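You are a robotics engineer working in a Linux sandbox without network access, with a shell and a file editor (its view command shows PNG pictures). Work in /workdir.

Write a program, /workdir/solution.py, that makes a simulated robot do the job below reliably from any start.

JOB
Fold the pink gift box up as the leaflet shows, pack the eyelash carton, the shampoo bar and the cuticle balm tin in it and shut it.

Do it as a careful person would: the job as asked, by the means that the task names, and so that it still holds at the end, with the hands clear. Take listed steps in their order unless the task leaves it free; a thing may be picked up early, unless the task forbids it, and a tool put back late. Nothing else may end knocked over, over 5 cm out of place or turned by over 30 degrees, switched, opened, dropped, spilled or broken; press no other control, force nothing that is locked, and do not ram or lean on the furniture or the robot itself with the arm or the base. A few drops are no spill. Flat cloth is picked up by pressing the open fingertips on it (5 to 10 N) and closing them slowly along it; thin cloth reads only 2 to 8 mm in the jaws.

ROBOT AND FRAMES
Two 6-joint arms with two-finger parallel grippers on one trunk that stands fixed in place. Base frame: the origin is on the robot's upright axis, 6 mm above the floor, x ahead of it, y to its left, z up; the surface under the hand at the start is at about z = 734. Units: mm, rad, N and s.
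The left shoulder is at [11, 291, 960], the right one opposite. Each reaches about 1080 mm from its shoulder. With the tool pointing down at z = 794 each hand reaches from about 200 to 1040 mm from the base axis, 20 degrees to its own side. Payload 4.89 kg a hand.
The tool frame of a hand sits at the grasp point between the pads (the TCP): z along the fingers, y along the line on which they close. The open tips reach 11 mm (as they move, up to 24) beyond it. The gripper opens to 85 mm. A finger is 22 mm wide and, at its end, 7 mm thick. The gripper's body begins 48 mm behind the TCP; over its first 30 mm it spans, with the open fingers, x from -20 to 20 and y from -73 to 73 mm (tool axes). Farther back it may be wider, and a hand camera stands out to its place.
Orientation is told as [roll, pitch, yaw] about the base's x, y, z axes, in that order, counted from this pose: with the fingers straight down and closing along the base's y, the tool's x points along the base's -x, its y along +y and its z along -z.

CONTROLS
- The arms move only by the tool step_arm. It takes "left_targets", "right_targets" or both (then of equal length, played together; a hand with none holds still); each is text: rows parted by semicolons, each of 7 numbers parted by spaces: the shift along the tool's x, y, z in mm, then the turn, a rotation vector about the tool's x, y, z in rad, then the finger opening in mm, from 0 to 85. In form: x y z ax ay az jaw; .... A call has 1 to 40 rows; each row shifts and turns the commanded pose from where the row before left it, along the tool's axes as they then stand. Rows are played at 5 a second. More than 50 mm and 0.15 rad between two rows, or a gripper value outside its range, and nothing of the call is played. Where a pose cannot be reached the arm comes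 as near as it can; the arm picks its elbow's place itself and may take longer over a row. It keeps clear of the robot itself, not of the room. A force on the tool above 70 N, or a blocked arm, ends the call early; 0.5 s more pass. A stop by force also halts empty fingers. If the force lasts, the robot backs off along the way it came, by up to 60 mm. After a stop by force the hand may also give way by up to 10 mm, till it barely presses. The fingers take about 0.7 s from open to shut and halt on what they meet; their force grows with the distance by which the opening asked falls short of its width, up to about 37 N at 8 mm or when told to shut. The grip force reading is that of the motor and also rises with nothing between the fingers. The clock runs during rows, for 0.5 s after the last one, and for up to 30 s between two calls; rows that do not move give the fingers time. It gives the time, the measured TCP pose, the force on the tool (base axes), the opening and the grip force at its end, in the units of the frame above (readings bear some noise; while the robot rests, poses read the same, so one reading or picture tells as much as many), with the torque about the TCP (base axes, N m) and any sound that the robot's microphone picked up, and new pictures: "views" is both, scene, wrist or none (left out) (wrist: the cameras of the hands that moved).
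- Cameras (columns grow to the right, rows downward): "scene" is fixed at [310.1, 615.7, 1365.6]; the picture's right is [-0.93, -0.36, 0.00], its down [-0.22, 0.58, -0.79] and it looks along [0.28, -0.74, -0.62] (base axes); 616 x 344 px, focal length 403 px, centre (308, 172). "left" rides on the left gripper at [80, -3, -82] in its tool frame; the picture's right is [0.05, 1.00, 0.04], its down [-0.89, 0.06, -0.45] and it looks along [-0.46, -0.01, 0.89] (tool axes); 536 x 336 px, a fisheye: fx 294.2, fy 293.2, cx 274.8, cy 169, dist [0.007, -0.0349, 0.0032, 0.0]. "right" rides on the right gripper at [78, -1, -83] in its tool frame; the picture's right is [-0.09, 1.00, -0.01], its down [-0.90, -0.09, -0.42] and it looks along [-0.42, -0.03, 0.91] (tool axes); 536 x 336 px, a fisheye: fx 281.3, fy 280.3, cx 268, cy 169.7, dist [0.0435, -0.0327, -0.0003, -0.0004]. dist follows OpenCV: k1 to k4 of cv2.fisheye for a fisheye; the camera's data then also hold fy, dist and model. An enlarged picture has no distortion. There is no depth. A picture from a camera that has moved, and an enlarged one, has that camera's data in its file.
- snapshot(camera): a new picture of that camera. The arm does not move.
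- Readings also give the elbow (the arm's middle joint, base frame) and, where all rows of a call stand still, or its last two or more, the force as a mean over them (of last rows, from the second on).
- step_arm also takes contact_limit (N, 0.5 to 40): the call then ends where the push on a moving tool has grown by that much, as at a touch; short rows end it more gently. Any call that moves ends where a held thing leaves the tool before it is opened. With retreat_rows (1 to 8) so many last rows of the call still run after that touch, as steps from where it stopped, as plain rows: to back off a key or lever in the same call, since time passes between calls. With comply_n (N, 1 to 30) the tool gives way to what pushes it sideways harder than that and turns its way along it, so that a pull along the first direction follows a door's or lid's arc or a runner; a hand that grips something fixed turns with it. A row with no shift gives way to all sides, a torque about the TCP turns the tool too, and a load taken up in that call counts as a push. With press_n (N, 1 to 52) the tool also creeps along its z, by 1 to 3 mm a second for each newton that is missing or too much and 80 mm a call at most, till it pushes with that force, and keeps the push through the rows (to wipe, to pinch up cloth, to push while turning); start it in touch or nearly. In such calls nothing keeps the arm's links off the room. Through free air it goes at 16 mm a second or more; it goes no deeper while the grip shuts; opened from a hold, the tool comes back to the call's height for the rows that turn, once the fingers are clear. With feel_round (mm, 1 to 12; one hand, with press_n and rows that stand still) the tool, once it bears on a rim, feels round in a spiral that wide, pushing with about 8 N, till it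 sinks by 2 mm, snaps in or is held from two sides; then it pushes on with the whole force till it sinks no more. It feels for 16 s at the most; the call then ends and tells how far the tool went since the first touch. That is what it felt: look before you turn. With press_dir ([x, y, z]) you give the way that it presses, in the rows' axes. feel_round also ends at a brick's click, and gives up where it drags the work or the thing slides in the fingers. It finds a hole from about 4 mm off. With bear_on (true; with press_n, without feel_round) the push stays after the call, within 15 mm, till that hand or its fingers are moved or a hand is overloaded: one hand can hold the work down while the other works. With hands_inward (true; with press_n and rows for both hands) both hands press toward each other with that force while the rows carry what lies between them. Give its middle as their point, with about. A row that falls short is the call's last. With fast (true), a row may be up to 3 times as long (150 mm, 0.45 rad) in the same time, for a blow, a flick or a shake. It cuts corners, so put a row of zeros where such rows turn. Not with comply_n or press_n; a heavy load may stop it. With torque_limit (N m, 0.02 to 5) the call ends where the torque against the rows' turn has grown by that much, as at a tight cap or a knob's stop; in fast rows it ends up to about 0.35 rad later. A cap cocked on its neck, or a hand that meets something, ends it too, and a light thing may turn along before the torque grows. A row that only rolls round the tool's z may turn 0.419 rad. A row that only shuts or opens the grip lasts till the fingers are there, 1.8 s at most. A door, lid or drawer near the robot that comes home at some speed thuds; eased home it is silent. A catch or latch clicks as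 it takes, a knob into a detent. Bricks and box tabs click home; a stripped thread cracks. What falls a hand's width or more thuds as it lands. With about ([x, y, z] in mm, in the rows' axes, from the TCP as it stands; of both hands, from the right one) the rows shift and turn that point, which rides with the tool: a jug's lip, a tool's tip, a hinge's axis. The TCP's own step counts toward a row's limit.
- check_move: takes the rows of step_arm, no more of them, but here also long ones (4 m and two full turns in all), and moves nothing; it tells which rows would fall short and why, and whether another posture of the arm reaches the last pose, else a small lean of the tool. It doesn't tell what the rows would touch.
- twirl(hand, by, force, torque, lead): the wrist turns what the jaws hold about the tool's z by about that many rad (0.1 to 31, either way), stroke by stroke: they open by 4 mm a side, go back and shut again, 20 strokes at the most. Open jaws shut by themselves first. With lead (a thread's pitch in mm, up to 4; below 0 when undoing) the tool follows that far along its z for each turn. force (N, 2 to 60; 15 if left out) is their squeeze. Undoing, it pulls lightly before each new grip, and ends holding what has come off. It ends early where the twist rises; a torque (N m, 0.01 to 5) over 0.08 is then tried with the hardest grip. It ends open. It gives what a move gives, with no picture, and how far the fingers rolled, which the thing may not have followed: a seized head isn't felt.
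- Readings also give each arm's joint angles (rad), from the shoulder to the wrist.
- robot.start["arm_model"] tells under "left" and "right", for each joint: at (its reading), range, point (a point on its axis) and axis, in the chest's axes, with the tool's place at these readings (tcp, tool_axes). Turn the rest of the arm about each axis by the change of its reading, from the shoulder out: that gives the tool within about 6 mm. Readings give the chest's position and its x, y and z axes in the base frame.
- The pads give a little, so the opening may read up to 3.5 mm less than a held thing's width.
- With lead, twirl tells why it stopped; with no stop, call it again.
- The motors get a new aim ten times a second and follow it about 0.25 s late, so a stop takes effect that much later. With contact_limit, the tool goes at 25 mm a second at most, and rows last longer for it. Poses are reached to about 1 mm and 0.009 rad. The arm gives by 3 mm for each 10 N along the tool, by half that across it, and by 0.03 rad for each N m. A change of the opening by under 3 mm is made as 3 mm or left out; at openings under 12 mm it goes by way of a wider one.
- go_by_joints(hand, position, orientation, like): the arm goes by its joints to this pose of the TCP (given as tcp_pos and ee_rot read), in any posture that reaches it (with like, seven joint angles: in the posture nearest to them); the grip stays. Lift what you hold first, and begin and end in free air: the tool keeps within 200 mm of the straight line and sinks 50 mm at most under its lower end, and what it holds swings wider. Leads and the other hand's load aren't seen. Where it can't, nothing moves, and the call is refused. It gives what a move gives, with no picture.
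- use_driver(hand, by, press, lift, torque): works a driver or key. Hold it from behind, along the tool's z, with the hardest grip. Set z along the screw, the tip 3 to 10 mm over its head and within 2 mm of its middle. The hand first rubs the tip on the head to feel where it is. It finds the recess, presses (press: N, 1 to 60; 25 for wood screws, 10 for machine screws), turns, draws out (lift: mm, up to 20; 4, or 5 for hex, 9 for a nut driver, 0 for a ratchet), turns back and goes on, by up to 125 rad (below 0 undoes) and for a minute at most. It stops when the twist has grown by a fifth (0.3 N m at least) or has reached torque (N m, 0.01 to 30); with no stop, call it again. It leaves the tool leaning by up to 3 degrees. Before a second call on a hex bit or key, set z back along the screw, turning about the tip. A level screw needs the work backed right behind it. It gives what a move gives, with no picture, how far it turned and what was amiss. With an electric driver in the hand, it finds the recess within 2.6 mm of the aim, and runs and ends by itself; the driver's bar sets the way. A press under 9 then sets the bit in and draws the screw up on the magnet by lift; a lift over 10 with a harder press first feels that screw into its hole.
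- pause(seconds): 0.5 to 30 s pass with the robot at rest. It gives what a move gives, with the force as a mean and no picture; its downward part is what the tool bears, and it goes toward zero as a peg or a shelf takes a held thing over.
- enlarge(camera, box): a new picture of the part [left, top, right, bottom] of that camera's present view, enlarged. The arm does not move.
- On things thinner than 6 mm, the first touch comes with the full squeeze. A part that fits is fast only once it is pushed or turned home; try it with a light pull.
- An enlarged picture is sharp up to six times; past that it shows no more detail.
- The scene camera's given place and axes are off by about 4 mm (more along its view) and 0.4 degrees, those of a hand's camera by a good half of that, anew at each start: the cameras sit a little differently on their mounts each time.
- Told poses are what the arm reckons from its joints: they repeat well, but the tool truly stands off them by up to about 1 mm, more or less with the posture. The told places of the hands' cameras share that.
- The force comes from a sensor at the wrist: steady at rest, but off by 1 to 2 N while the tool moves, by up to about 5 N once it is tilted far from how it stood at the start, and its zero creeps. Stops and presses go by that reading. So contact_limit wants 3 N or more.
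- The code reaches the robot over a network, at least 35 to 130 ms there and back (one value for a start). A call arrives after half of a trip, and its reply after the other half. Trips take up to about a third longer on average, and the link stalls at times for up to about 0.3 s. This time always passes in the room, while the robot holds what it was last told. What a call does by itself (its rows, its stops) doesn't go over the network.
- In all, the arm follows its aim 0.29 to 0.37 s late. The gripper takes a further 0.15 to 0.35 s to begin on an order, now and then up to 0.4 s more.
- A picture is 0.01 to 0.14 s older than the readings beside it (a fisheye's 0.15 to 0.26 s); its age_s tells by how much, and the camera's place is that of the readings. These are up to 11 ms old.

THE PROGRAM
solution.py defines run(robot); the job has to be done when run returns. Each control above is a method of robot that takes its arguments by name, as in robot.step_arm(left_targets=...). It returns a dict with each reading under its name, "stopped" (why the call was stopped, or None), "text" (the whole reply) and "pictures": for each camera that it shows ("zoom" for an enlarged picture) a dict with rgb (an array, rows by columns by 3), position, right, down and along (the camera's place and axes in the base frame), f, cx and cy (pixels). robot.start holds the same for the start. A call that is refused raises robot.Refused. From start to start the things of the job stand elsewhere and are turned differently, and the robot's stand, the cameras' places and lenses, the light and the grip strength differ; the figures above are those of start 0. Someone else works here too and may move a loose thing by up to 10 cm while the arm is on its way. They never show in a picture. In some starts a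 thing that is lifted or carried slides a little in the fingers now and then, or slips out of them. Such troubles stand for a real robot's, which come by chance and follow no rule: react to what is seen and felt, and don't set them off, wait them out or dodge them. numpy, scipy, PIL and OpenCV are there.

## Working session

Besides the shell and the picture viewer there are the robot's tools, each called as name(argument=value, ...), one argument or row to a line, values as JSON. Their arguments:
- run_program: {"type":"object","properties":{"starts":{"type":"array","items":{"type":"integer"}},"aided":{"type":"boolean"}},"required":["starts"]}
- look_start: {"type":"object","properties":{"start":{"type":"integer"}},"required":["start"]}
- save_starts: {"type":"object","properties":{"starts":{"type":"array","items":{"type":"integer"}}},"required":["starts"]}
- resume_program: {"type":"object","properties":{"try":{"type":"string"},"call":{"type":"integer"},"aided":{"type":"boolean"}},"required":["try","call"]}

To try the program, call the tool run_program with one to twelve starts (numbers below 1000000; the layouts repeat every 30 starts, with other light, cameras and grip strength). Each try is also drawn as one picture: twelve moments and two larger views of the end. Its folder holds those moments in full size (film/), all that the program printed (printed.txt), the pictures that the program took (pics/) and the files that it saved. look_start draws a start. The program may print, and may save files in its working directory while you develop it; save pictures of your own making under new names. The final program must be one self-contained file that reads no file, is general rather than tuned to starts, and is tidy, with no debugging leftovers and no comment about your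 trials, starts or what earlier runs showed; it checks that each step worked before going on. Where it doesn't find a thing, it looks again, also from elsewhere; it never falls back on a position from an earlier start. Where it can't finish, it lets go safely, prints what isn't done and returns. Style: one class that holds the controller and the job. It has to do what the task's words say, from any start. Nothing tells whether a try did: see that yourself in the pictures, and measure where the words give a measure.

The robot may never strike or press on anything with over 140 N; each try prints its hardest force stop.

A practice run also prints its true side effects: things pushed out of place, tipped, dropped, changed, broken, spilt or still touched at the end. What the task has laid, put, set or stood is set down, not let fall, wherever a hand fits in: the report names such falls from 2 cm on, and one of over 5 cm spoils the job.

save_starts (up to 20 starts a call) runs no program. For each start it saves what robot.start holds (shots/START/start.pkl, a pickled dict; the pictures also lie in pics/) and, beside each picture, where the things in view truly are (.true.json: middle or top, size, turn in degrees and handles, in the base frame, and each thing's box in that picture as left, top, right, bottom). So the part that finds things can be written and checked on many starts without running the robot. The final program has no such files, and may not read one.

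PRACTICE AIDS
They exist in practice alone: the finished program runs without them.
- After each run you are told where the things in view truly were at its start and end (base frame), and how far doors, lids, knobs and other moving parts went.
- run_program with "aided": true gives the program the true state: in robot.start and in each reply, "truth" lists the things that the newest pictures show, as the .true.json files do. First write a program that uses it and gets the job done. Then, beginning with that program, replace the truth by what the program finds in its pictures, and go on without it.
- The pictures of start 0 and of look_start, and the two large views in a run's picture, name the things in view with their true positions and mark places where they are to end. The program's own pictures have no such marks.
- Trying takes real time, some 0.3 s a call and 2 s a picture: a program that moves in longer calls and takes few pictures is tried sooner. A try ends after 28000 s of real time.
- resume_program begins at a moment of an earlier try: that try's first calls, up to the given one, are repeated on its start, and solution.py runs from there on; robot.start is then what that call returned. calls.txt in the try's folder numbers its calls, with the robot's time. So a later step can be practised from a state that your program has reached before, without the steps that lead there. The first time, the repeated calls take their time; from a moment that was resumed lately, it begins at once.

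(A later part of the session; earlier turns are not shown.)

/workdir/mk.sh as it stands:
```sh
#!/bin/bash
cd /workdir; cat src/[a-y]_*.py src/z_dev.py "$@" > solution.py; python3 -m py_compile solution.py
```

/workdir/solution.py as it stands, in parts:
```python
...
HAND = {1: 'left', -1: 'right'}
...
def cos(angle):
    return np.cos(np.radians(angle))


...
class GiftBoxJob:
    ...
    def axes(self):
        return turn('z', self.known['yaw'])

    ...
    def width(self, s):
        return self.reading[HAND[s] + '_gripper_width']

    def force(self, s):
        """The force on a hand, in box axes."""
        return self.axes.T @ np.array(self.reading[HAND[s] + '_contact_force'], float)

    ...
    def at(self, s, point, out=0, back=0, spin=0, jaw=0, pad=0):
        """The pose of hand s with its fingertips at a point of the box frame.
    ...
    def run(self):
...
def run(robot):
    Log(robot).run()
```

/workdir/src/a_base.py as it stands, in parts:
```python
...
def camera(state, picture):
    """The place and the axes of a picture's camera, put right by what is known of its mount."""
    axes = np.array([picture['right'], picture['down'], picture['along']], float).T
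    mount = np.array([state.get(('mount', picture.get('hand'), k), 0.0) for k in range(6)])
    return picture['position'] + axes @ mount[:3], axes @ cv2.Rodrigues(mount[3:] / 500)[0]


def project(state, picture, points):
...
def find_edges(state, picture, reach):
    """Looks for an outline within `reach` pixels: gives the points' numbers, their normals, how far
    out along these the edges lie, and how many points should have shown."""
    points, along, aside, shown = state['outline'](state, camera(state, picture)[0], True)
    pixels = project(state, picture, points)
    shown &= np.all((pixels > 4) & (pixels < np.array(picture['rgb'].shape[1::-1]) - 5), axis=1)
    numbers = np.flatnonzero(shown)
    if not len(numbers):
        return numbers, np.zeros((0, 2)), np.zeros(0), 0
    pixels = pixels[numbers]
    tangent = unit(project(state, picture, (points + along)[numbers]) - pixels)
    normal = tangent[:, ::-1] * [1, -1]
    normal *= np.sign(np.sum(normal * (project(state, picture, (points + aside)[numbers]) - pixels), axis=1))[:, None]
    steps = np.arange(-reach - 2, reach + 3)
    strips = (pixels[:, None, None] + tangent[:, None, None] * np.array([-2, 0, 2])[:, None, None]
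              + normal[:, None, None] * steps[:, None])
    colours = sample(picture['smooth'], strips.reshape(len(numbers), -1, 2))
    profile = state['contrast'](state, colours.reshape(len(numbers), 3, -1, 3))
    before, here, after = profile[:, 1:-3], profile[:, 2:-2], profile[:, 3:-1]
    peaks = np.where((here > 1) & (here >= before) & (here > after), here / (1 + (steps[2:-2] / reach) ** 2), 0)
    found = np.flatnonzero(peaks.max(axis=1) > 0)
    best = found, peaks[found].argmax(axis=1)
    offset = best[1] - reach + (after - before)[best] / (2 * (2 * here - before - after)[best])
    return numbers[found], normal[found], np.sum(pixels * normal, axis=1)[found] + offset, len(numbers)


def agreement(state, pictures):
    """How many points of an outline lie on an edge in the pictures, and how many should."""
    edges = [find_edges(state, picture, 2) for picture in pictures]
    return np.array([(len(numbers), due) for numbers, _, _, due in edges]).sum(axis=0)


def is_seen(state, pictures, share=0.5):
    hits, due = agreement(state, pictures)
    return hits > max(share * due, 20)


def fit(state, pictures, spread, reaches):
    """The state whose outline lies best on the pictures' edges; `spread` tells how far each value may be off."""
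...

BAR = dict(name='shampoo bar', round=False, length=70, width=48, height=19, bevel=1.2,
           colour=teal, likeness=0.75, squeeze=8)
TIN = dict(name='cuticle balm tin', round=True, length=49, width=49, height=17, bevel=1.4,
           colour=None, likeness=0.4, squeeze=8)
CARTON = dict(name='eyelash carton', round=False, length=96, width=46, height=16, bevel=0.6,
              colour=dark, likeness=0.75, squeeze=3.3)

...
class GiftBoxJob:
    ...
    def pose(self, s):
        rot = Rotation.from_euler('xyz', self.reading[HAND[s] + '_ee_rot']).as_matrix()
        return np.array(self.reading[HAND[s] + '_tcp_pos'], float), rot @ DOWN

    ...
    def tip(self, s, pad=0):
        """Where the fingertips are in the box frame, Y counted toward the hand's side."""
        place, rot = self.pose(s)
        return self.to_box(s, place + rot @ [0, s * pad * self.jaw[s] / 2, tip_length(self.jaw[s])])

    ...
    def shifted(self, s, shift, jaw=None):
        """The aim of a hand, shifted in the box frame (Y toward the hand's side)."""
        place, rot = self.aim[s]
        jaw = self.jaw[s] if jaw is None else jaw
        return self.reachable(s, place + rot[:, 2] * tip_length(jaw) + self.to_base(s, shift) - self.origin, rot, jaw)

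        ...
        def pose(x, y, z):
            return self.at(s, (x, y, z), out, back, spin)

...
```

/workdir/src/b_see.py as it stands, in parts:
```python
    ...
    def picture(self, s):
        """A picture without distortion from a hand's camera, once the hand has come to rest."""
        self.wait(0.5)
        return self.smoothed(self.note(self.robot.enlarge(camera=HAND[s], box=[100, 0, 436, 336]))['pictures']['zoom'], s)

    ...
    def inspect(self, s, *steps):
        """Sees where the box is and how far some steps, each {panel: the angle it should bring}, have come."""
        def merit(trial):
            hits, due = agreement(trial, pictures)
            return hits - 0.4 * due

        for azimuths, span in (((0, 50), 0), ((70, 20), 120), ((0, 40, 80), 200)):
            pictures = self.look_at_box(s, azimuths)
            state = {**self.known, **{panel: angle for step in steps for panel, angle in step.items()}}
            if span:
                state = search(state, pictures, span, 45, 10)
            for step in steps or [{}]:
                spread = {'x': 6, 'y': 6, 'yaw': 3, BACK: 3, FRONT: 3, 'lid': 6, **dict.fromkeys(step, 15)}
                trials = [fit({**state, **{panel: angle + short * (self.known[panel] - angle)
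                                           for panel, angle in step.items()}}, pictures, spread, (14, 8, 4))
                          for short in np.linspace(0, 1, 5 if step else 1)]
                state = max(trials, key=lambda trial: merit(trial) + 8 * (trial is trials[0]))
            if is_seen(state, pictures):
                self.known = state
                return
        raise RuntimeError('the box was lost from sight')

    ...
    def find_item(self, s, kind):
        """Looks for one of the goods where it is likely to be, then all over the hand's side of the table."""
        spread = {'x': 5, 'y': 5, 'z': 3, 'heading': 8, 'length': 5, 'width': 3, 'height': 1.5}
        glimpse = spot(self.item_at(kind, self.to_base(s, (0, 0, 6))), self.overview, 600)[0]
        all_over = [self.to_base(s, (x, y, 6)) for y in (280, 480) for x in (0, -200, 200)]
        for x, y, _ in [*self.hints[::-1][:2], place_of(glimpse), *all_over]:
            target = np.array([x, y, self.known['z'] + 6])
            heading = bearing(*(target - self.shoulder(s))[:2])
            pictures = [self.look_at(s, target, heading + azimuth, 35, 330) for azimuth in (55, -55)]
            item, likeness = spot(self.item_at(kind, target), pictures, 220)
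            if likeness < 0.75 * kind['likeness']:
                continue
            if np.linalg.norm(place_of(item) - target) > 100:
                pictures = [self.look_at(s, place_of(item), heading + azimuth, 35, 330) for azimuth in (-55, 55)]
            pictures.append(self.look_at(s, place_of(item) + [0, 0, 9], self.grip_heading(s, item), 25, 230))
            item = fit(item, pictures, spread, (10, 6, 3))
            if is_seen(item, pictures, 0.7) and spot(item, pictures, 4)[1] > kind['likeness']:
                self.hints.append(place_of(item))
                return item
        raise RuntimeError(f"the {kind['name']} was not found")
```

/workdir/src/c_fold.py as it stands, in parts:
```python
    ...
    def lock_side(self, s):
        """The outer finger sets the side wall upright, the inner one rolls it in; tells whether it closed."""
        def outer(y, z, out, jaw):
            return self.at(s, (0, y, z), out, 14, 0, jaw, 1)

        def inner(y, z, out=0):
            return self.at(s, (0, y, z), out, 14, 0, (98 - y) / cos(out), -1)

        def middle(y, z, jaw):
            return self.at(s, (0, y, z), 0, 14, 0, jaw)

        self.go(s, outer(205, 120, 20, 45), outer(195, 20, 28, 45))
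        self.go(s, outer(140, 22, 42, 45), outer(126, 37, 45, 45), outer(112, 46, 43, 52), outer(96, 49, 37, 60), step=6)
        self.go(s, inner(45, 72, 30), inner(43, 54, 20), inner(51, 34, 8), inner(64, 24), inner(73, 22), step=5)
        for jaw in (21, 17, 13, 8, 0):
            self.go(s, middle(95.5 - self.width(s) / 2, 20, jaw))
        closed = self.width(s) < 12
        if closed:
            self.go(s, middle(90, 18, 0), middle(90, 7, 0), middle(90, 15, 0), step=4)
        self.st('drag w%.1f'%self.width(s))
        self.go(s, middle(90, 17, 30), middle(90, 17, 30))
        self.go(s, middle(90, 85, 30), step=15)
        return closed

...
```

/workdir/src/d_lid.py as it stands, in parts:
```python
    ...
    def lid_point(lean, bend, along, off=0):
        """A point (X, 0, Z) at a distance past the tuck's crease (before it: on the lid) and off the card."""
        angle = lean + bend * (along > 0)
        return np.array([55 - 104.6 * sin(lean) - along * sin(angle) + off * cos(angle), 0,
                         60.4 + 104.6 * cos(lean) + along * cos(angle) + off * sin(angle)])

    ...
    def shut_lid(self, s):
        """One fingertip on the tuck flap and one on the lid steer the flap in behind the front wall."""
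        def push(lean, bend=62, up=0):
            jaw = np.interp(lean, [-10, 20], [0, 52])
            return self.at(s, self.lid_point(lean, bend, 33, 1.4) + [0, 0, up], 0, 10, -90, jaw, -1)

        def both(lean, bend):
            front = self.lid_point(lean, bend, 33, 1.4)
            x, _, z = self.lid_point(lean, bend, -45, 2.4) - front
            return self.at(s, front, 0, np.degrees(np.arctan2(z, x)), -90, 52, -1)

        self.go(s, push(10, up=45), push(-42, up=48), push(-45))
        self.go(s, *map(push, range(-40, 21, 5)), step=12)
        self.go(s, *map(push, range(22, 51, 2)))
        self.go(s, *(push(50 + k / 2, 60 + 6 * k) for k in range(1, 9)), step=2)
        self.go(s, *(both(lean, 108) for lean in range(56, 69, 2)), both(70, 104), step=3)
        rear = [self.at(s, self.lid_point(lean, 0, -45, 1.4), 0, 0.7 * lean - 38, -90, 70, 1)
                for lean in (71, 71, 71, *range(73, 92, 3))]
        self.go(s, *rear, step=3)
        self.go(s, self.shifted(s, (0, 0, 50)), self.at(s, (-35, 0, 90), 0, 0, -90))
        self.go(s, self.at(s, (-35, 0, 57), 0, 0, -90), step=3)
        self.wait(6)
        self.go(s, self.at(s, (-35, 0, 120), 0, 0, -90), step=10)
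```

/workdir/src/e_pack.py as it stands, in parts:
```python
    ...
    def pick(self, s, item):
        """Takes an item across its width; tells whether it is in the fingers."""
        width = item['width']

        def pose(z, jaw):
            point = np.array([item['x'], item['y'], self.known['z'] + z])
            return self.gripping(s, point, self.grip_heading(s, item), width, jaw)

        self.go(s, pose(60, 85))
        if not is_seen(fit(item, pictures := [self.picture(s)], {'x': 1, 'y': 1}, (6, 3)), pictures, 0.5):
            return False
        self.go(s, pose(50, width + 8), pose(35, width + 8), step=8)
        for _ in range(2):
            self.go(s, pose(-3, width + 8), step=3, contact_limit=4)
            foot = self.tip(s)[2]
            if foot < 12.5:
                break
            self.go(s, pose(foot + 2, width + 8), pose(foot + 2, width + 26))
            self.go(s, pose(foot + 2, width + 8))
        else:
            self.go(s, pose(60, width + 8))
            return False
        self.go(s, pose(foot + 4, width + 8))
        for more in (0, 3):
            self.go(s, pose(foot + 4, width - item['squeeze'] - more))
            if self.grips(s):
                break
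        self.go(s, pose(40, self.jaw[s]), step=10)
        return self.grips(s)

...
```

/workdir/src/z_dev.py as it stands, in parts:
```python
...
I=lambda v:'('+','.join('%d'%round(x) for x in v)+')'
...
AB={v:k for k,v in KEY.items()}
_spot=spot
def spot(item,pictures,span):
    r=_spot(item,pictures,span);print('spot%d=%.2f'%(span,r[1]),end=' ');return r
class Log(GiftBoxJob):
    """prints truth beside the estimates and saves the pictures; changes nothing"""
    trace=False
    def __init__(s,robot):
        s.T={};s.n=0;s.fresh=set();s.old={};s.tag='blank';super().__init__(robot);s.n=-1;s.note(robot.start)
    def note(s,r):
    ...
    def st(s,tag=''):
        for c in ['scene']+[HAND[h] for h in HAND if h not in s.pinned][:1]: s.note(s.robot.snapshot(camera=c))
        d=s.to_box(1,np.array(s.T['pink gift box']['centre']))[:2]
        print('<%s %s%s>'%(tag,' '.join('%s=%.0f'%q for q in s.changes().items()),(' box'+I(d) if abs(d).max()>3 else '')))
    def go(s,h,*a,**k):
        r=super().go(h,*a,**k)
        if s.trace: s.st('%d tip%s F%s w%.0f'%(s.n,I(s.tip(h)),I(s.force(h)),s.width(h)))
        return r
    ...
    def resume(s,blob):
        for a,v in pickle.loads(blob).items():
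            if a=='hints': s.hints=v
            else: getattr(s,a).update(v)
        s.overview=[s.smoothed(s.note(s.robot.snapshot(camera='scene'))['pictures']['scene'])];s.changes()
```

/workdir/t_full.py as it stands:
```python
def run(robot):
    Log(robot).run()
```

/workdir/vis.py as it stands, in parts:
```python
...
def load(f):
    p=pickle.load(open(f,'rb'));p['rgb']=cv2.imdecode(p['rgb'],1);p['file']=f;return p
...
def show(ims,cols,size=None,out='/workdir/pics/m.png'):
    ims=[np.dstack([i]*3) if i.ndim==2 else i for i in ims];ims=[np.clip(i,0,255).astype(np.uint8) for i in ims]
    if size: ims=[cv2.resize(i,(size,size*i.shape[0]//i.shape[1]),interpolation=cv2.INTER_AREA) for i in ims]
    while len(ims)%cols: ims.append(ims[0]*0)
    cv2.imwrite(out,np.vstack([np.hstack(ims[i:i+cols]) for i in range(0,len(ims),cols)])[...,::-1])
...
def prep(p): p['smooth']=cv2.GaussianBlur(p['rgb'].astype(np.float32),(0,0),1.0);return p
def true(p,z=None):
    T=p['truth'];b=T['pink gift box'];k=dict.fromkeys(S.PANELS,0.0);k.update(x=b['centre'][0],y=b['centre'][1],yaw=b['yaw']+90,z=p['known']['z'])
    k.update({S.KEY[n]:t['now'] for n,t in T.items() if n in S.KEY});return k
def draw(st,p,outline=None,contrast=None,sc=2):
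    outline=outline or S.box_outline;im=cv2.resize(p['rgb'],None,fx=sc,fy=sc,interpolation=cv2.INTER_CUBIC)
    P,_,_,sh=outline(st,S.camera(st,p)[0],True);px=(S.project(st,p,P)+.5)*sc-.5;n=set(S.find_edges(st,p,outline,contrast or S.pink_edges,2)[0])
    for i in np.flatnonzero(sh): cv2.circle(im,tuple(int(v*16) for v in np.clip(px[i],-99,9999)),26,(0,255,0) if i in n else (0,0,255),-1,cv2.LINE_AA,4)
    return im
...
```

```bash
cd /workdir && cp -r src bak/src_047
grep -n "self.st(" src/*.py; sed -i "/^ *self\.st(/d" src/c_fold.py; sed -n '176,180p' runs/047_start19/calls.txt | cut -c1-100; python3 - <<'E'
s=open('/workdir/src/z_dev.py').read()
s=s.replace("_spot=spot\n","""_spot=spot
import builtins
LOUD=[False]
def print(*a,**k):
    with open('log.txt','a') as f: builtins.print(*a,**k,file=f)
    if LOUD[0] or str(a[0])[:8] in('The box ','Stopped:'): builtins.print(*a,**k)
""")
s=s.replace("    def go(s,h,*a,**k):","""    def side(s,h,tag=''):
        s.note(s.robot.snapshot(camera='scene'));s.note(s.robot.snapshot(camera=HAND[h]));c=HAND[h][0]
        print('%s w%.1f f%.0f F%s'%(tag,s.width(h),s.reading[HAND[h]+'_finger_force'],I(s.force(h))),*('%.1f%s'%(s.T[c+n]['now'],'?'*(c+n not in s.fresh)) for n in('ow','wt','iw')))
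    def go(s,h,*a,**k):""")
s=s.replace("        for a,v in pickle.loads(blob).items():","        LOUD[0]=True\n        for a,v in pickle.loads(blob).items():")
open('/workdir/src/z_dev.py','w').write(s)
E
cat > res.sh <<'E'
#!/bin/bash
# res.sh try call : builds solution.py from t.py (def go(d)) with the state saved at that call
cd /workdir; python3 - "$1" "$2" <<'P'
import sys
open('/tmp/res.py','w').write(open('t.py').read()+'\ndef run(robot):\n    d=D(robot);d.resume(%r);main(d)\n'%open('runs/%s/k%03d.pkl'%(sys.argv[1],int(sys.argv[2])),'rb').read())
P
./mk.sh /tmp/res.py
E
chmod +x res.sh; cat > t.py <<'E'
D=Log
def main(self):
    s=1
    def outer(y, z, out, jaw): return self.at(s, (0, y, z), out, 14, 0, jaw, 1)
    def inner(y, z, out=0): return self.at(s, (0, y, z), out, 14, 0, (98 - y) / cos(out), -1)
    def middle(y, z, jaw,out=0): return self.at(s, (0, y, z), out, 14, 0, jaw)
    self.go(s, outer(205, 120, 20, 45), outer(195, 20, 28, 45))
    self.go(s, outer(140, 22, 42, 45), outer(126, 37, 45, 45), outer(112, 46, 43, 52), outer(96, 49, 37, 60), step=6);self.side(s,'scoop')
    self.go(s, inner(45, 72, 30), inner(43, 54, 20), inner(51, 34, 8), inner(64, 24),step=5);self.side(s,'64')
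    self.go(s, inner(73, 22), step=5);self.side(s,'73');print(self.axes.T@self.aim[s][1][:,2]*100)
    for jaw in (21, 13, 0):
        self.go(s, middle(95.5 - self.width(s) / 2, 20, jaw));self.side(s,'j%d'%jaw)
    for out in (5,10,15,0,-8,0):
        self.go(s, middle(95.5 - self.width(s) / 2, 20, 0,out));self.side(s,'o%d'%out)
    self.go(s, middle(90, 17, 30), middle(90, 17, 30));self.side(s,'open')
E
./res.sh 047_start19 177
```

```text
src/c_fold.py:98:        self.st('nudged')
src/c_fold.py:152:        self.st('drag w%.1f'%self.width(s))
176 375.4 s pause
177 375.4 s enlarge
178 379.3 s step_arm
179 384.1 s step_arm
180 387.0 s step_arm
```

resume_program(
  try="047_start19",
  call=177,
  aided=true,
)

```text
start 19: the program ran to its end; ended at 406 s after 41 calls; force stops 0; side effects: gift box is still touched; gift box front is still touched; gift box lid is still touched; picture: runs/048_start19/film.png
truly, at the start (base frame, mm): pink gift box middle [706.0, 294.0, 732.0], turned -106.0 degrees; eyelash carton middle [634.0, -67.0, 746.0], turned 162.0 degrees; pink gift box inside top [709.0, 293.0, 734.0], turned -106.0 degrees; shampoo bar middle [709.0, -106.0, 747.0], turned -118.0 degrees; cuticle balm tin middle [789.0, -108.0, 746.0], turned -172.0 degrees; pink gift box front wall middle [625.0, 317.0, 732.0], turned to 0.0 degrees (shut 90.0, open 0.0); pink gift box left front ear middle [658.0, 426.0, 732.0], turned to -0.0 degrees (shut 90.0, open 0.0); pink gift box left outer wall middle [739.0, 412.0, 732.0], turned to -0.0 degrees (shut 90.0, open 0.0); pink gift box left wall top middle [748.0, 444.0, 732.0], turned to 0.0 degrees (shut 90.0, open 0.0); pink gift box right front ear middle [595.0, 207.0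, 732.0], turned to -0.0 degrees (shut 90.0, open 0.0); pink gift box back wall middle [786.0, 271.0, 732.0], turned to -0.0 degrees (shut 90.0, open 0.0); gift goods board middle [716.0, -88.0, 734.0], turned 76.0 degrees; pink gift box left inner wall middle [757.0, 475.0, 732.0], turned to 0.0 degrees (shut 90.0, open 0.0); pink gift box left back ear middle [816.0, 381.0, 732.0], turned to 0.0 degrees (shut 90.0, open 0.0); pink gift box right outer wall middle [672.0, 176.0, 732.0], turned to -0.0 degrees (shut 90.0, open 0.0); pink gift box right wall top middle [663.0, 144.0, 732.0], turned to 0.0 degrees (shut 90.0, open 0.0)
truly, at the end (base frame, mm): pink gift box middle [710.0, 293.0, 732.0], turned -108.0 degrees; eyelash carton middle [634.0, -67.0, 746.0], turned 162.0 degrees; pink gift box inside top [714.0, 292.0, 734.0], turned -108.0 degrees; shampoo bar middle [709.0, -106.0, 747.0], turned -118.0 degrees; pink gift box left inner wall middle [737.0, 375.0, 763.0], turned to 96.3 degrees (shut 90.0, open 0.0); pink gift box left outer wall middle [740.0, 382.0, 762.0], turned to 89.5 degrees (shut 90.0, open 0.0); pink gift box left wall top middle [739.0, 379.0, 792.0], turned to 83.0 degrees (shut 90.0, open 0.0); pink gift box left front ear middle [708.0, 389.0, 762.0], turned to 89.4 degrees (shut 90.0, open 0.0); pink gift box left back ear middle [769.0, 369.0, 762.0], turned to 89.4 degrees (shut 90.0, open 0.0); pink gift box right back ear middle [713.0, 197.0, 762.0], turned to 87.6 degrees (shut 90.0, open 0.0); pink gift box right front ear middle [652.0, 217.0, 762.0], turned to 88.8 degrees (shut 90.0, open 0.0); pink gift box back wall middle [764.0, 276.0, 762.0], turned to 86.6 degrees (shut 90.0, open 0.0); pink gift box front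 wall middle [657.0, 310.0, 761.0], turned to 85.7 degrees (shut 90.0, open 0.0); pink gift box right outer wall middle [672.0, 176.0, 732.0], turned to 0.0 degrees (shut 90.0, open 0.0); pink gift box left lid wing middle [794.0, 375.0, 844.0], turned to 1.3 degrees (shut 90.0, open 0.0); pink gift box lid middle [762.0, 276.0, 843.0], turned to 6.9 degrees (shut 90.0, open 0.0)
truly, parts that move: pink gift box front wall turns from 90 (shut) to 0 (open) degrees: 0 at the start, 0 to 149.7 on the way, 85.7 at the end; pink gift box left front ear turns from 90 (shut) to 0 (open) degrees: -0 at the start, -39.6 to 150.9 on the way, 89.4 at the end; pink gift box left outer wall turns from 90 (shut) to 0 (open) degrees: -0 at the start, -0 to 90.5 on the way, 89.5 at the end; pink gift box left wall top turns from 90 (shut) to 0 (open) degrees: 0 at the start, -0.2 to 96.9 on the way, 83 at the end; pink gift box right front ear turns from 90 (shut) to 0 (open) degrees: -0 at the start, -39.6 to 151 on the way, 88.8 at the end; pink gift box back wall turns from 90 (shut) to 0 (open) degrees: -0 at the start, -0 to 146.6 on the way, 86.6 at the end; pink gift box left inner wall turns from 90 (shut) to 0 (open) degrees: 0 at the start, 0 to 106.8 on the way, 96.3 at the end; pink gift box left back ear turns from 90 (shut) to 0 (open) degrees: 0 at the start, -27.9 to 148 on the way, 89.4 at the end
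scoop w60.4 f1 F(0,2,2) 87.6 55.2 23.9
64 w34.0 f1 F(0,-1,1) 88.7 96.2 54.4
73 w25.6 f1 F(-1,-3,0) 89.0 96.4 64.6
[ 24.2  -0.  -97. ]
j21 w23.6 f4 F(-1,1,4) 89.0 96.2 64.8
j13 w21.3 f26 F(2,2,4) 89.1 87.8 76.6
j0 w20.3 f23 F(-1,-1,6) 88.9 86.0 79.3
o5 w13.1 f23 F(-2,5,4) 89.6 70.4 104.6
o10 w14.4 f28 F(-4,-8,6) 89.5 68.1 106.8
o15 w18.1 f27 F(-2,-12,6) 89.2 65.4 104.4
o0 w9.7 f28 F(1,9,1) 90.4 81.6 98.8
o-8 w13.1 f27 F(-2,3,1) 90.4 83.0 97.4
o0 w9.7 f22 F(1,3,0) 89.8 83.0 97.4
open w30.4 f0 F(-1,0,1) 89.5 83.0 96.3
```

```bash
cd /workdir; python3 - <<'E'
s=open('vis.py').read()
a=s.index('def draw');b=s.index('RUNS=')
s=s[:a]+'''BOX=dict(outline=S.box_outline,contrast=S.pink_edges)
def known(r,n): return {**pickle.load(open(f'/workdir/runs/{r}/k{n:03d}.pkl','rb'))['known'],**BOX}
def pics(r,a,b): return [prep(load(f)) for f in sorted(glob.glob(f'/workdir/runs/{r}/v*.pkl')) if a<=int(f[-7:-4])<=b]
def draw(st,p,sc=2):
    im=cv2.resize(p['rgb'],None,fx=sc,fy=sc,interpolation=cv2.INTER_CUBIC)
    P,_,_,sh=st['outline'](st,S.camera(st,p)[0],True);px=(S.project(st,p,P)+.5)*sc-.5;n=set(S.find_edges(st,p,2)[0])
    for i in np.flatnonzero(sh): cv2.circle(im,tuple(int(v*16) for v in np.clip(px[i],-99,9999)),36,(0,255,0) if i in n else (0,0,255),-1,cv2.LINE_AA,4)
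    return im
def item(p,kind):
    t=p['truth'][kind['name']];return {**p['known'],**kind,'x':t['centre'][0],'y':t['centre'][1],'z':t['foot_top_z'][0],'heading':t['yaw'],**dict(zip(('length','width','height'),t['size'])),'outline':S.item_outline,'contrast':S.item_edges}
'''+s[b:]
open('vis.py','w').write(s)
E
cat > e9.py <<'E'
import vis,solution as S
k=vis.known('047_start13',326);P=vis.pics('047_start13',320,326)
ims=[vis.draw(k,p)[236:836,236:836] for p in P];print(S.agreement(k,P))
k.update({(a,-1):90 for a in('outer','top','inner')});print(S.agreement(k,P));ims+=[vis.draw(k,p)[236:836,236:836] for p in P]
for r,a,b in(('047_start7',377,381),('047_start38',335,339)):
    for p in vis.pics(r,a,b): ims.append(vis.draw(vis.item(p,S.BAR),p))
vis.show(ims,4,420)
print({a:round(v,1) for a,v in p['known'].items() if a in S.MOUNTS}.values())
E
python3 e9.py; sed -n '336,349p' runs/047_start38/calls.txt | tr '\n' ';'
```

```text
[479 572]
[443 518]
dict_values([np.float64(-0.2), np.float64(0.4), np.float64(-1.4), np.float64(1.7), np.float64(0.2), np.float64(-1.1), np.float64(1.0), np.float64(3.7), np.float64(1.8), np.float64(-0.9), np.float64(0.2), np.float64(0.8)])
336 695.4 s step_arm;337 696.5 s pause;338 696.6 s enlarge;339 698.2 s step_arm;340 700.5 s step_arm;341 701.5 s step_arm;342 703.0 s step_arm;343 704.5 s step_arm;344 705.9 s step_arm;345 706.8 s step_arm;346 708.5 s step_arm;347 709.9 s step_arm;348 711.0 s step_arm;349 713.5 s step_arm;
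```

View /workdir/pics/m.png

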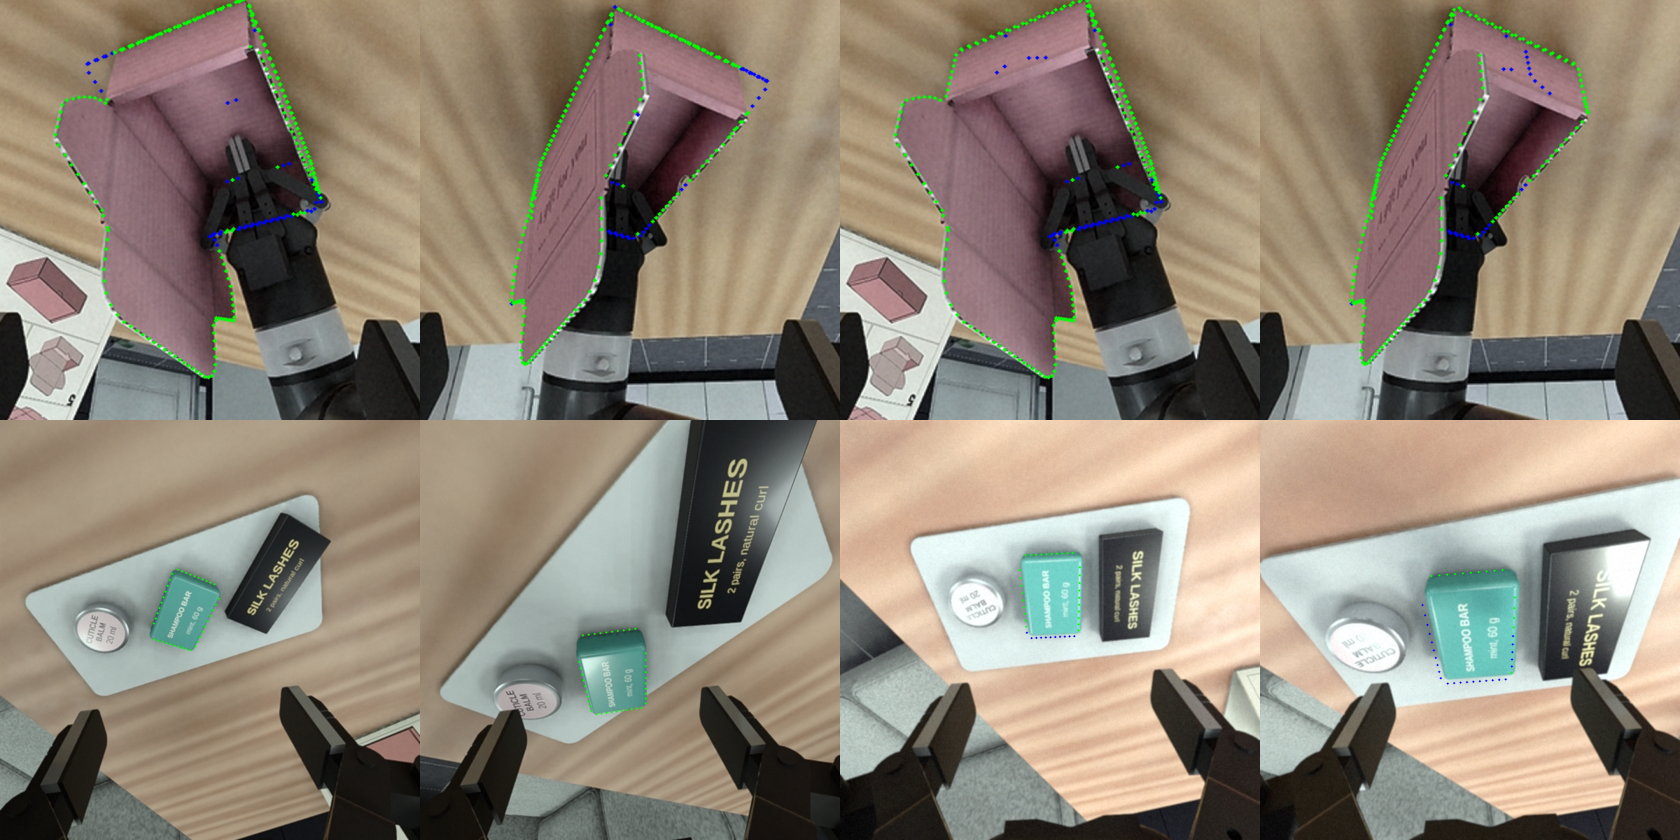

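```bash
cd /workdir && cat > t.py <<'E'
D=Log
def main(self):
    self.trace=True;print(self.pinned.keys())
    self.shut_lid(-1)
E
./res.sh 047_start7 516
```

```text
(no output)
```

resume_program(
  try="047_start7",
  call=516,
  aided=true,
)

```text
start 7: the program ran to its end; ended at 998 s after 33 calls; force stops 0; side effects: gift box flap is still touched; gift box left side is still touched; gift box left roll is still touched; picture: runs/049_start7/film.png
truly, at the start (base frame, mm): pink gift box middle [696.0, -41.0, 745.0], turned -68.0 degrees; eyelash carton middle [650.0, -320.0, 757.0], turned 119.0 degrees; pink gift box inside top [700.0, -40.0, 746.0], turned -68.0 degrees; shampoo bar middle [625.0, -402.0, 759.0], turned 121.0 degrees; cuticle balm tin middle [592.0, -471.0, 757.0], turned 121.0 degrees; gift goods board middle [633.0, -403.0, 746.0], turned -18.0 degrees; pink gift box left front ear middle [577.0, 33.0, 745.0], turned to -0.0 degrees (shut 90.0, open 0.0); pink gift box left wall top middle [637.0, 103.0, 745.0], turned to 0.0 degrees (shut 90.0, open 0.0); pink gift box left outer wall middle [650.0, 73.0, 745.0], turned to -0.0 degrees (shut 90.0, open 0.0); pink gift box left inner wall middle [625.0, 133.0, 745.0], turned to 0.0 degrees (shut 90.0, open 0.0); pink gift box front wall middle [619.0, -72.0, 745.0], turned to 0.0 degrees (shut 90.0, open 0.0); pink gift box left back ear middle [729.0, 95.0, 745.0], turned to 0.0 degrees (shut 90.0, open 0.0); pink gift box back wall middle [773.0, -10.0, 745.0], turned to -0.0 degrees (shut 90.0, open 0.0); pink gift box right front ear middle [662.0, -177.0, 745.0], turned to -0.0 degrees (shut 90.0, open 0.0); pink gift box right inner wall middle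 [766.0, -216.0, 745.0], turned to 0.0 degrees (shut 90.0, open 0.0); pink gift box left lid wing middle [811.0, 117.0, 745.0], turned to 0.0 degrees (shut 90.0, open 0.0)
truly, at the end (base frame, mm): pink gift box middle [724.0, -41.0, 745.0], turned -70.0 degrees; eyelash carton middle [722.0, -34.0, 773.0], turned -70.0 degrees; pink gift box inside top [728.0, -40.0, 746.0], turned -70.0 degrees; shampoo bar middle [748.0, -69.0, 757.0], turned -161.0 degrees; cuticle balm tin middle [723.0, -7.0, 755.0], turned -176.0 degrees; pink gift box left lid wing middle [694.0, 34.0, 816.0], turned to 91.5 degrees (shut 90.0, open 0.0); pink gift box left wall top middle [693.0, 43.0, 804.0], turned to 92.8 degrees (shut 90.0, open 0.0); pink gift box tuck flap middle [669.0, -61.0, 856.0], turned to 50.0 degrees (shut 90.0, open 0.0); pink gift box left front ear middle [665.0, 33.0, 773.0], turned to 89.5 degrees (shut 90.0, open 0.0); pink gift box left outer wall middle [692.0, 46.0, 775.0], turned to 89.6 degrees (shut 90.0, open 0.0); pink gift box left inner wall middle [695.0, 40.0, 775.0], turned to 86.5 degrees (shut 90.0, open 0.0); pink gift box lid middle [733.0, -38.0, 834.0], turned to 54.4 degrees (shut 90.0, open 0.0); pink gift box left back ear middle [721.0, 53.0, 773.0], turned to 89.5 degrees (shut 90.0, open 0.0); pink gift box front wall middle [674.0, -60.0, 774.0], turned to 90.8 degrees (shut 90.0, open 0.0); pink gift box right lid wing middle [749.0, -119.0, 816.0], turned to 92.2 degrees (shut 90.0, open 0.0); pink gift box right wall top middle [755.0, -126.0, 804.0], turned to 93.5 degrees (shut 90.0, open 0.0)
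truly, parts that move: pink gift box left front ear turns from 90 (shut) to 0 (open) degrees: -0 at the start, -37.4 to 150.8 on the way, 89.5 at the end; pink gift box left wall top turns from 90 (shut) to 0 (open) degrees: 0 at the start, -0.4 to 97.2 on the way, 92.8 at the end; pink gift box left outer wall turns from 90 (shut) to 0 (open) degrees: -0 at the start, -0 to 90.5 on the way, 89.6 at the end; pink gift box left inner wall turns from 90 (shut) to 0 (open) degrees: 0 at the start, 0 to 110.4 on the way, 86.5 at the end; pink gift box front wall turns from 90 (shut) to 0 (open) degrees: 0 at the start, 0 to 149.2 on the way, 90.8 at the end; pink gift box left back ear turns from 90 (shut) to 0 (open) degrees: 0 at the start, -26.1 to 151 on the way, 89.5 at the end; pink gift box back wall turns from 90 (shut) to 0 (open) degrees: -0 at the start, -0 to 145.8 on the way, 91.3 at the end; pink gift box right front ear turns from 90 (shut) to 0 (open) degrees: -0 at the start, -37.4 to 152.4 on the way, 89.5 at the end
dict_keys([1])
<2 tip(120,0,167) F(0,0,0) w0 rlw=92>
<5 tip(12,0,170) F(1,-1,1) w52 l=18 tf=65>
<8 tip(-31,1,122) F(0,0,1) w52 l=46 tf=68>
<11 tip(-17,0,96) F(-3,-1,3) w53 l=51 tf=107>
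<14 tip(-24,0,75) F(1,3,2) w54 l=64>
<17 tip(-37,1,50) F(-3,0,9) w71 l=84 rfe=90 tf=71>

  ![20] stopped in row 6 (right hand): the held thing left the tool; 
<22 tip(-35,0,90) F(0,0,1) w0 l=73 tf=62 box(5,1)>
<24 tip(-35,0,90) F(0,0,1) w0  box(5,1)>
<27 tip(-35,0,65) F(-6,0,17) w0 l=87 tf=39 box(5,1)>
<31 tip(-36,-1,120) F(1,1,0) w0 l=54 tf=50 box(5,1)>
```

```bash
cd /workdir && python3 - <<'E'
def sub(f,a,b):
    s=open(f).read();assert a in s,(f,a);open(f,'w').write(s.replace(a,b))
sub('src/d_lid.py','''        self.go(s, *(both(lean, 108) for lean in range(56, 69, 2)), both(70, 104), step=3)
        rear = [self.at(s, self.lid_point(lean, 0, -45, 1.4), 0, 0.7 * lean - 38, -90, 70, 1)
                for lean in (71, 71, 71, *range(73, 92, 3))]
        self.go(s, *rear, step=3)
''','''        self.go(s, *(both(lean, 110) for lean in range(56, 69, 2)), both(70, 105), step=3)
        self.go(s, *(self.at(s, (0.42 * back - 57, 0, 63), 0, back, -90, 52, -1) for back in range(20, -3, -2)))
''')
sub('src/d_lid.py',"self.go(s, self.shifted(s, (0, 0, 50)), self.at","self.go(s, self.shifted(s, (0, 0, 30)), self.at")
sub('src/c_fold.py','''        def middle(y, z, jaw):
            return self.at(s, (0, y, z), 0, 14, 0, jaw)
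''','''        def pinch(jaw, out=0):
            return self.at(s, (0, 95.5 - self.width(s) / 2, 20), out, 14, 0, jaw)
''')
s=open('src/c_fold.py').read();a=s.index('        for jaw in (21, 17');b=s.index('        return closed')
s=s[:a]+'''        for jaw in (21, 16, 10, 0):
            self.go(s, pinch(jaw))
        for out in (8, 12, 15):
            if self.width(s) > 12:
                self.go(s, pinch(0, out / 2), pinch(0, out))
                self.go(s, pinch(0, out / 2), pinch(0))
        closed = self.width(s) < 12
        self.go(s, pinch(0, -4), pinch(0, -8))
        self.go(s, pinch(30, -8))
        self.go(s, self.at(s, (0, 90, 25), 0, 14, 0, 30), self.at(s, (0, 90, 85), 0, 14, 0, 30), step=15)
'''+s[b:]
s=s.replace('''the inner one rolls it in; tells whether it closed."""''','''the inner one rolls it in; tells whether it closed.

        Leaning the shut jaws out lifts the tabs over the floor; leaning them in draws the tabs into their slots.
        """''')
open('src/c_fold.py','w').write(s)
sub('src/a_base.py','''    numbers = np.flatnonzero(shown)
    if not len(numbers):
        return numbers, np.zeros((0, 2)), np.zeros(0), 0
''','''    numbers = np.flatnonzero(shown)
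    if not len(numbers):
        return numbers, np.zeros((0, 2)), np.zeros(0), 0
    crowded = np.linalg.norm(pixels[numbers, None] - pixels[numbers], axis=2) < 4
    numbers = numbers[~np.tril(crowded, -2).any(axis=1)]
''')
E
./mk.sh t_full.py; cat > e11.py <<'E'
import vis,numpy as np,solution as S,glob,sys,pickle
sp=dict(x=20,y=20,z=15,yaw=5);res={}
for r in sys.argv[1:]:
    A=vis.pics(r,0,999);B=[p for p in A if p['tag']=='blank'];k0={**vis.true(B[0]),**dict.fromkeys(S.MOUNTS,0.0),**vis.BOX};k0=S.fit(k0,B,sp,(14,7));o=[]
    for pt,pr in((2.5,2.5),(.5,.5),(.25,.5),(.12,.4),(.01,.4)):
        k=S.fit(k0,B,sp|{m:(pt if m[2]<3 else pr) for m in S.MOUNTS},(7,4,3));e=[]
        for kind in(S.BAR,S.CARTON):
            P=[p for p in A if p['tag']==kind['name']];P=P[-4:-1] if r>'047' else P[-3:];t={**vis.item(P[-1],kind),**{m:k[m] for m in S.MOUNTS}}
            f=S.fit(t,P,dict(x=5,y=5,z=3,heading=8,length=5,width=3,height=1.5),(10,6,3));e.append([f['x']-t['x'],f['y']-t['y']])
        o.append('%.1f/%.1f'%(np.linalg.norm(np.mean(e,axis=0)),k['z']+1.4-B[0]['truth']['pink gift box']['centre'][2]))
    print(r,*o)
E
export OMP_NUM_THREADS=1 OPENBLAS_NUM_THREADS=1; python3 e11.py 047_start{0,7,13,15,38} & python3 e11.py 042_start{2,5} 038_start{12,14} > /tmp/b; wait; cat /tmp/b
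```

```text
047_start0 0.7/1.0 1.0/2.7 1.2/3.0 1.3/2.5 1.3/2.4
047_start7 0.4/-1.2 0.4/-1.5 0.3/-1.6 0.3/-1.6 0.3/-1.7
047_start13 0.3/0.2 0.5/-0.5 0.5/-0.5 0.5/-1.1 0.6/-1.2
047_start15 0.9/-0.3 0.6/0.0 0.5/1.2 0.5/1.4 0.5/1.4
047_start38 2.2/-1.4 2.2/-2.3 1.8/-2.5 1.9/-2.6 1.9/-2.6
042_start2 0.5/-0.3 0.9/0.2 1.4/0.4 1.7/-0.1 1.8/-0.2
042_start5 1.6/-1.1 2.1/-3.5 2.4/-3.8 2.6/-3.8 2.7/-3.8
038_start12 0.7/-0.5 0.4/-1.7 0.2/-1.8 0.2/-2.2 0.3/-2.2
038_start14 0.7/0.5 0.7/0.0 0.7/0.4 0.8/0.1 0.8/-0.1
```

```bash
cd /workdir && sed -i 's/return hits - 0.4 \* due/return hits - 0.6 * due/; s/+ 8 \* (trial is trials\[0\])/+ 5 * (trial is trials[0])/' src/b_see.py && ./mk.sh t_full.py && cat > e12.py <<'E'
import vis,numpy as np,solution as S,glob,sys,pickle
class F(S.GiftBoxJob):
    def __init__(s,k,P): s.known=k;s.P=P
    def look_at_box(s,h,a): return s.P
for r in sys.argv[1:]:
    A=[p for p in vis.pics(r,0,999) if isinstance(p['tag'],dict)];G=list(zip(A[::2],A[1::2]));o=[];ag=[]
    for Q,P in zip(G,G[1:]):
        tag=P[0]['tag']
        if not tag: continue
        steps=[{a:b} for a,b in tag.items()] if all(a[0]=='ear' for a in tag) else [tag]
        for w,pp in(('',P),('FAIL',Q)):
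            if pp[0]['hand']!=P[0]['hand']: continue
            f=F({**P[0]['known'],**vis.BOX},pp);f.inspect(1,*steps);T=vis.true(pp[1]);fr=pp[0]['fresh']|pp[1]['fresh'];h,d=S.agreement(f.known,pp);ag.append(h/d)
            bad=['%s=%.0f/%.0f'%(S.AB[a],f.known[a],T[a]) for a in tag if abs(f.known[a]-T[a])>9]
            if bad: o.append(w+pp[1]['file'][-7:-4]+':'+','.join(bad))
    print(r,'%.2f'%min(ag),*o)
E
export OMP_NUM_THREADS=1 OPENBLAS_NUM_THREADS=1; python3 e12.py 047_start{0,7,13} & python3 e12.py 047_start{15,19,38} > /tmp/b; wait; cat /tmp/b
```

```text
047_start0 0.76 197:liw=76/86 225:row=43/0 237:row=49/90,rwt=44/55,riw=38/23 FAIL225:row=43/0 FAIL237:row=49/90
047_start7 0.72 FAIL163:lwt=30/55,liw=49/24 FAIL184:lwt=19/57,liw=80/43 242:row=43/0 254:row=49/90 FAIL242:row=43/0 FAIL254:row=49/90
047_start13 0.77 FAIL189:lwt=27/54,liw=53/24 FAIL208:lwt=25/56,liw=79/50 265:row=43/0 277:row=48/90 FAIL265:row=42/0 296:row=51/89,rwt=32/55,riw=72/45 FAIL277:row=51/90,rwt=32/54,riw=52/23 FAIL296:row=51/89,rwt=27/55,riw=78/45 333:rwt=10/92,riw=110/88 FAIL326:rwt=3/92,riw=101/88
047_start15 0.77 FAIL162:lwt=28/56,liw=51/22 FAIL181:lwt=19/57,liw=85/48 238:row=43/0 250:row=49/90 FAIL238:row=43/0 FAIL250:row=50/90,rwt=30/56,riw=51/21
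047_start19 0.77 FAIL237:lwt=23/34,liw=75/64
047_start38 0.72 223:low=43/0 235:low=49/90 FAIL223:low=43/0 FAIL235:low=49/90
```

```bash
cd /workdir && python3 - <<'E'
def sub(f,a,b):
    s=open(f).read();assert a in s,(f,a);open(f,'w').write(s.replace(a,b))
s=open('src/e_pack.py').read();a=s.index('        self.go(s, pose(60, 85))');b=s.index('        for more in (0, 3)')
s=s[:a]+'''        self.go(s, pose(60, 85))
        last_look = [self.picture(s)]
        if not is_seen(fit(item, last_look, dict.fromkeys(ITEM_SPREAD, 1), (10, 5)), last_look):
            return False
        self.go(s, pose(50, apart), pose(35, apart), step=8)
        for highest in (13.5, 18):
            self.go(s, pose(-3, apart), step=3, contact_limit=4)
            foot = self.tip(s)[2]
            if foot < highest:
                break
            self.go(s, pose(foot + 2, apart), pose(foot + 2, width + 26))
            self.go(s, pose(foot + 2, apart))
        else:
            self.go(s, pose(60, apart))
            return False
        self.go(s, pose(foot + 4, apart))
'''+s[b:]
s=s.replace("        width = item['width']\n","        width, apart = item['width'], item['width'] + item['room']\n")
s=s.replace('''tells whether it is in the fingers."""''','''tells whether it is in the fingers.

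        Fingers that stick between the item and its neighbour open a little to make room.
        """''')
open('src/e_pack.py','w').write(s)
sub('src/a_base.py',"likeness=0.75, squeeze=8)","likeness=0.75, room=7, squeeze=8)")
sub('src/a_base.py',"likeness=0.4, squeeze=8)","likeness=0.4, room=20, squeeze=8)")
sub('src/a_base.py',"likeness=0.75, squeeze=3.3)","likeness=0.75, room=14, squeeze=3.3)\nITEM_SPREAD = {'x': 5, 'y': 5, 'z': 3, 'heading': 8, 'length': 5, 'width': 3, 'height': 1.5}")
sub('src/a_base.py',"height=19, bevel=1.2","height=19, bevel=0.7")
sub('src/a_base.py',"height=17, bevel=1.4","height=17, bevel=2.2")
sub('src/b_see.py',"        spread = {'x': 5, 'y': 5, 'z': 3, 'heading': 8, 'length': 5, 'width': 3, 'height': 1.5}\n","")
sub('src/b_see.py',"fit(item, pictures, spread, (10, 6, 3))","fit(item, pictures, ITEM_SPREAD, (10, 6, 3))")
E
./mk.sh t_full.py && grep -n "pinch(" solution.py | head -3; cat > pr.sh <<'E'
#!/bin/bash
# pr.sh run [regex] : only the odd parts of the logs
for d in /workdir/runs/${1}_*; do echo -n "$(basename $d): "; grep -oE "${2:-!\[[0-9]+\].{0,75}|ERR[^ ]*|NOLOCK|RELOOK|NOTIN|pick FAILED.{0,12}}" $d/log.txt | sed 's/the held thing left the tool/left/; s/stopped in //' | uniq | tr '\n' ' ' | cut -c1-${3:-900}; echo; done
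E
```

```text
754:        def pinch(jaw, out=0):
761:            self.go(s, pinch(jaw))
764:                self.go(s, pinch(0, out / 2), pinch(0, out))
```

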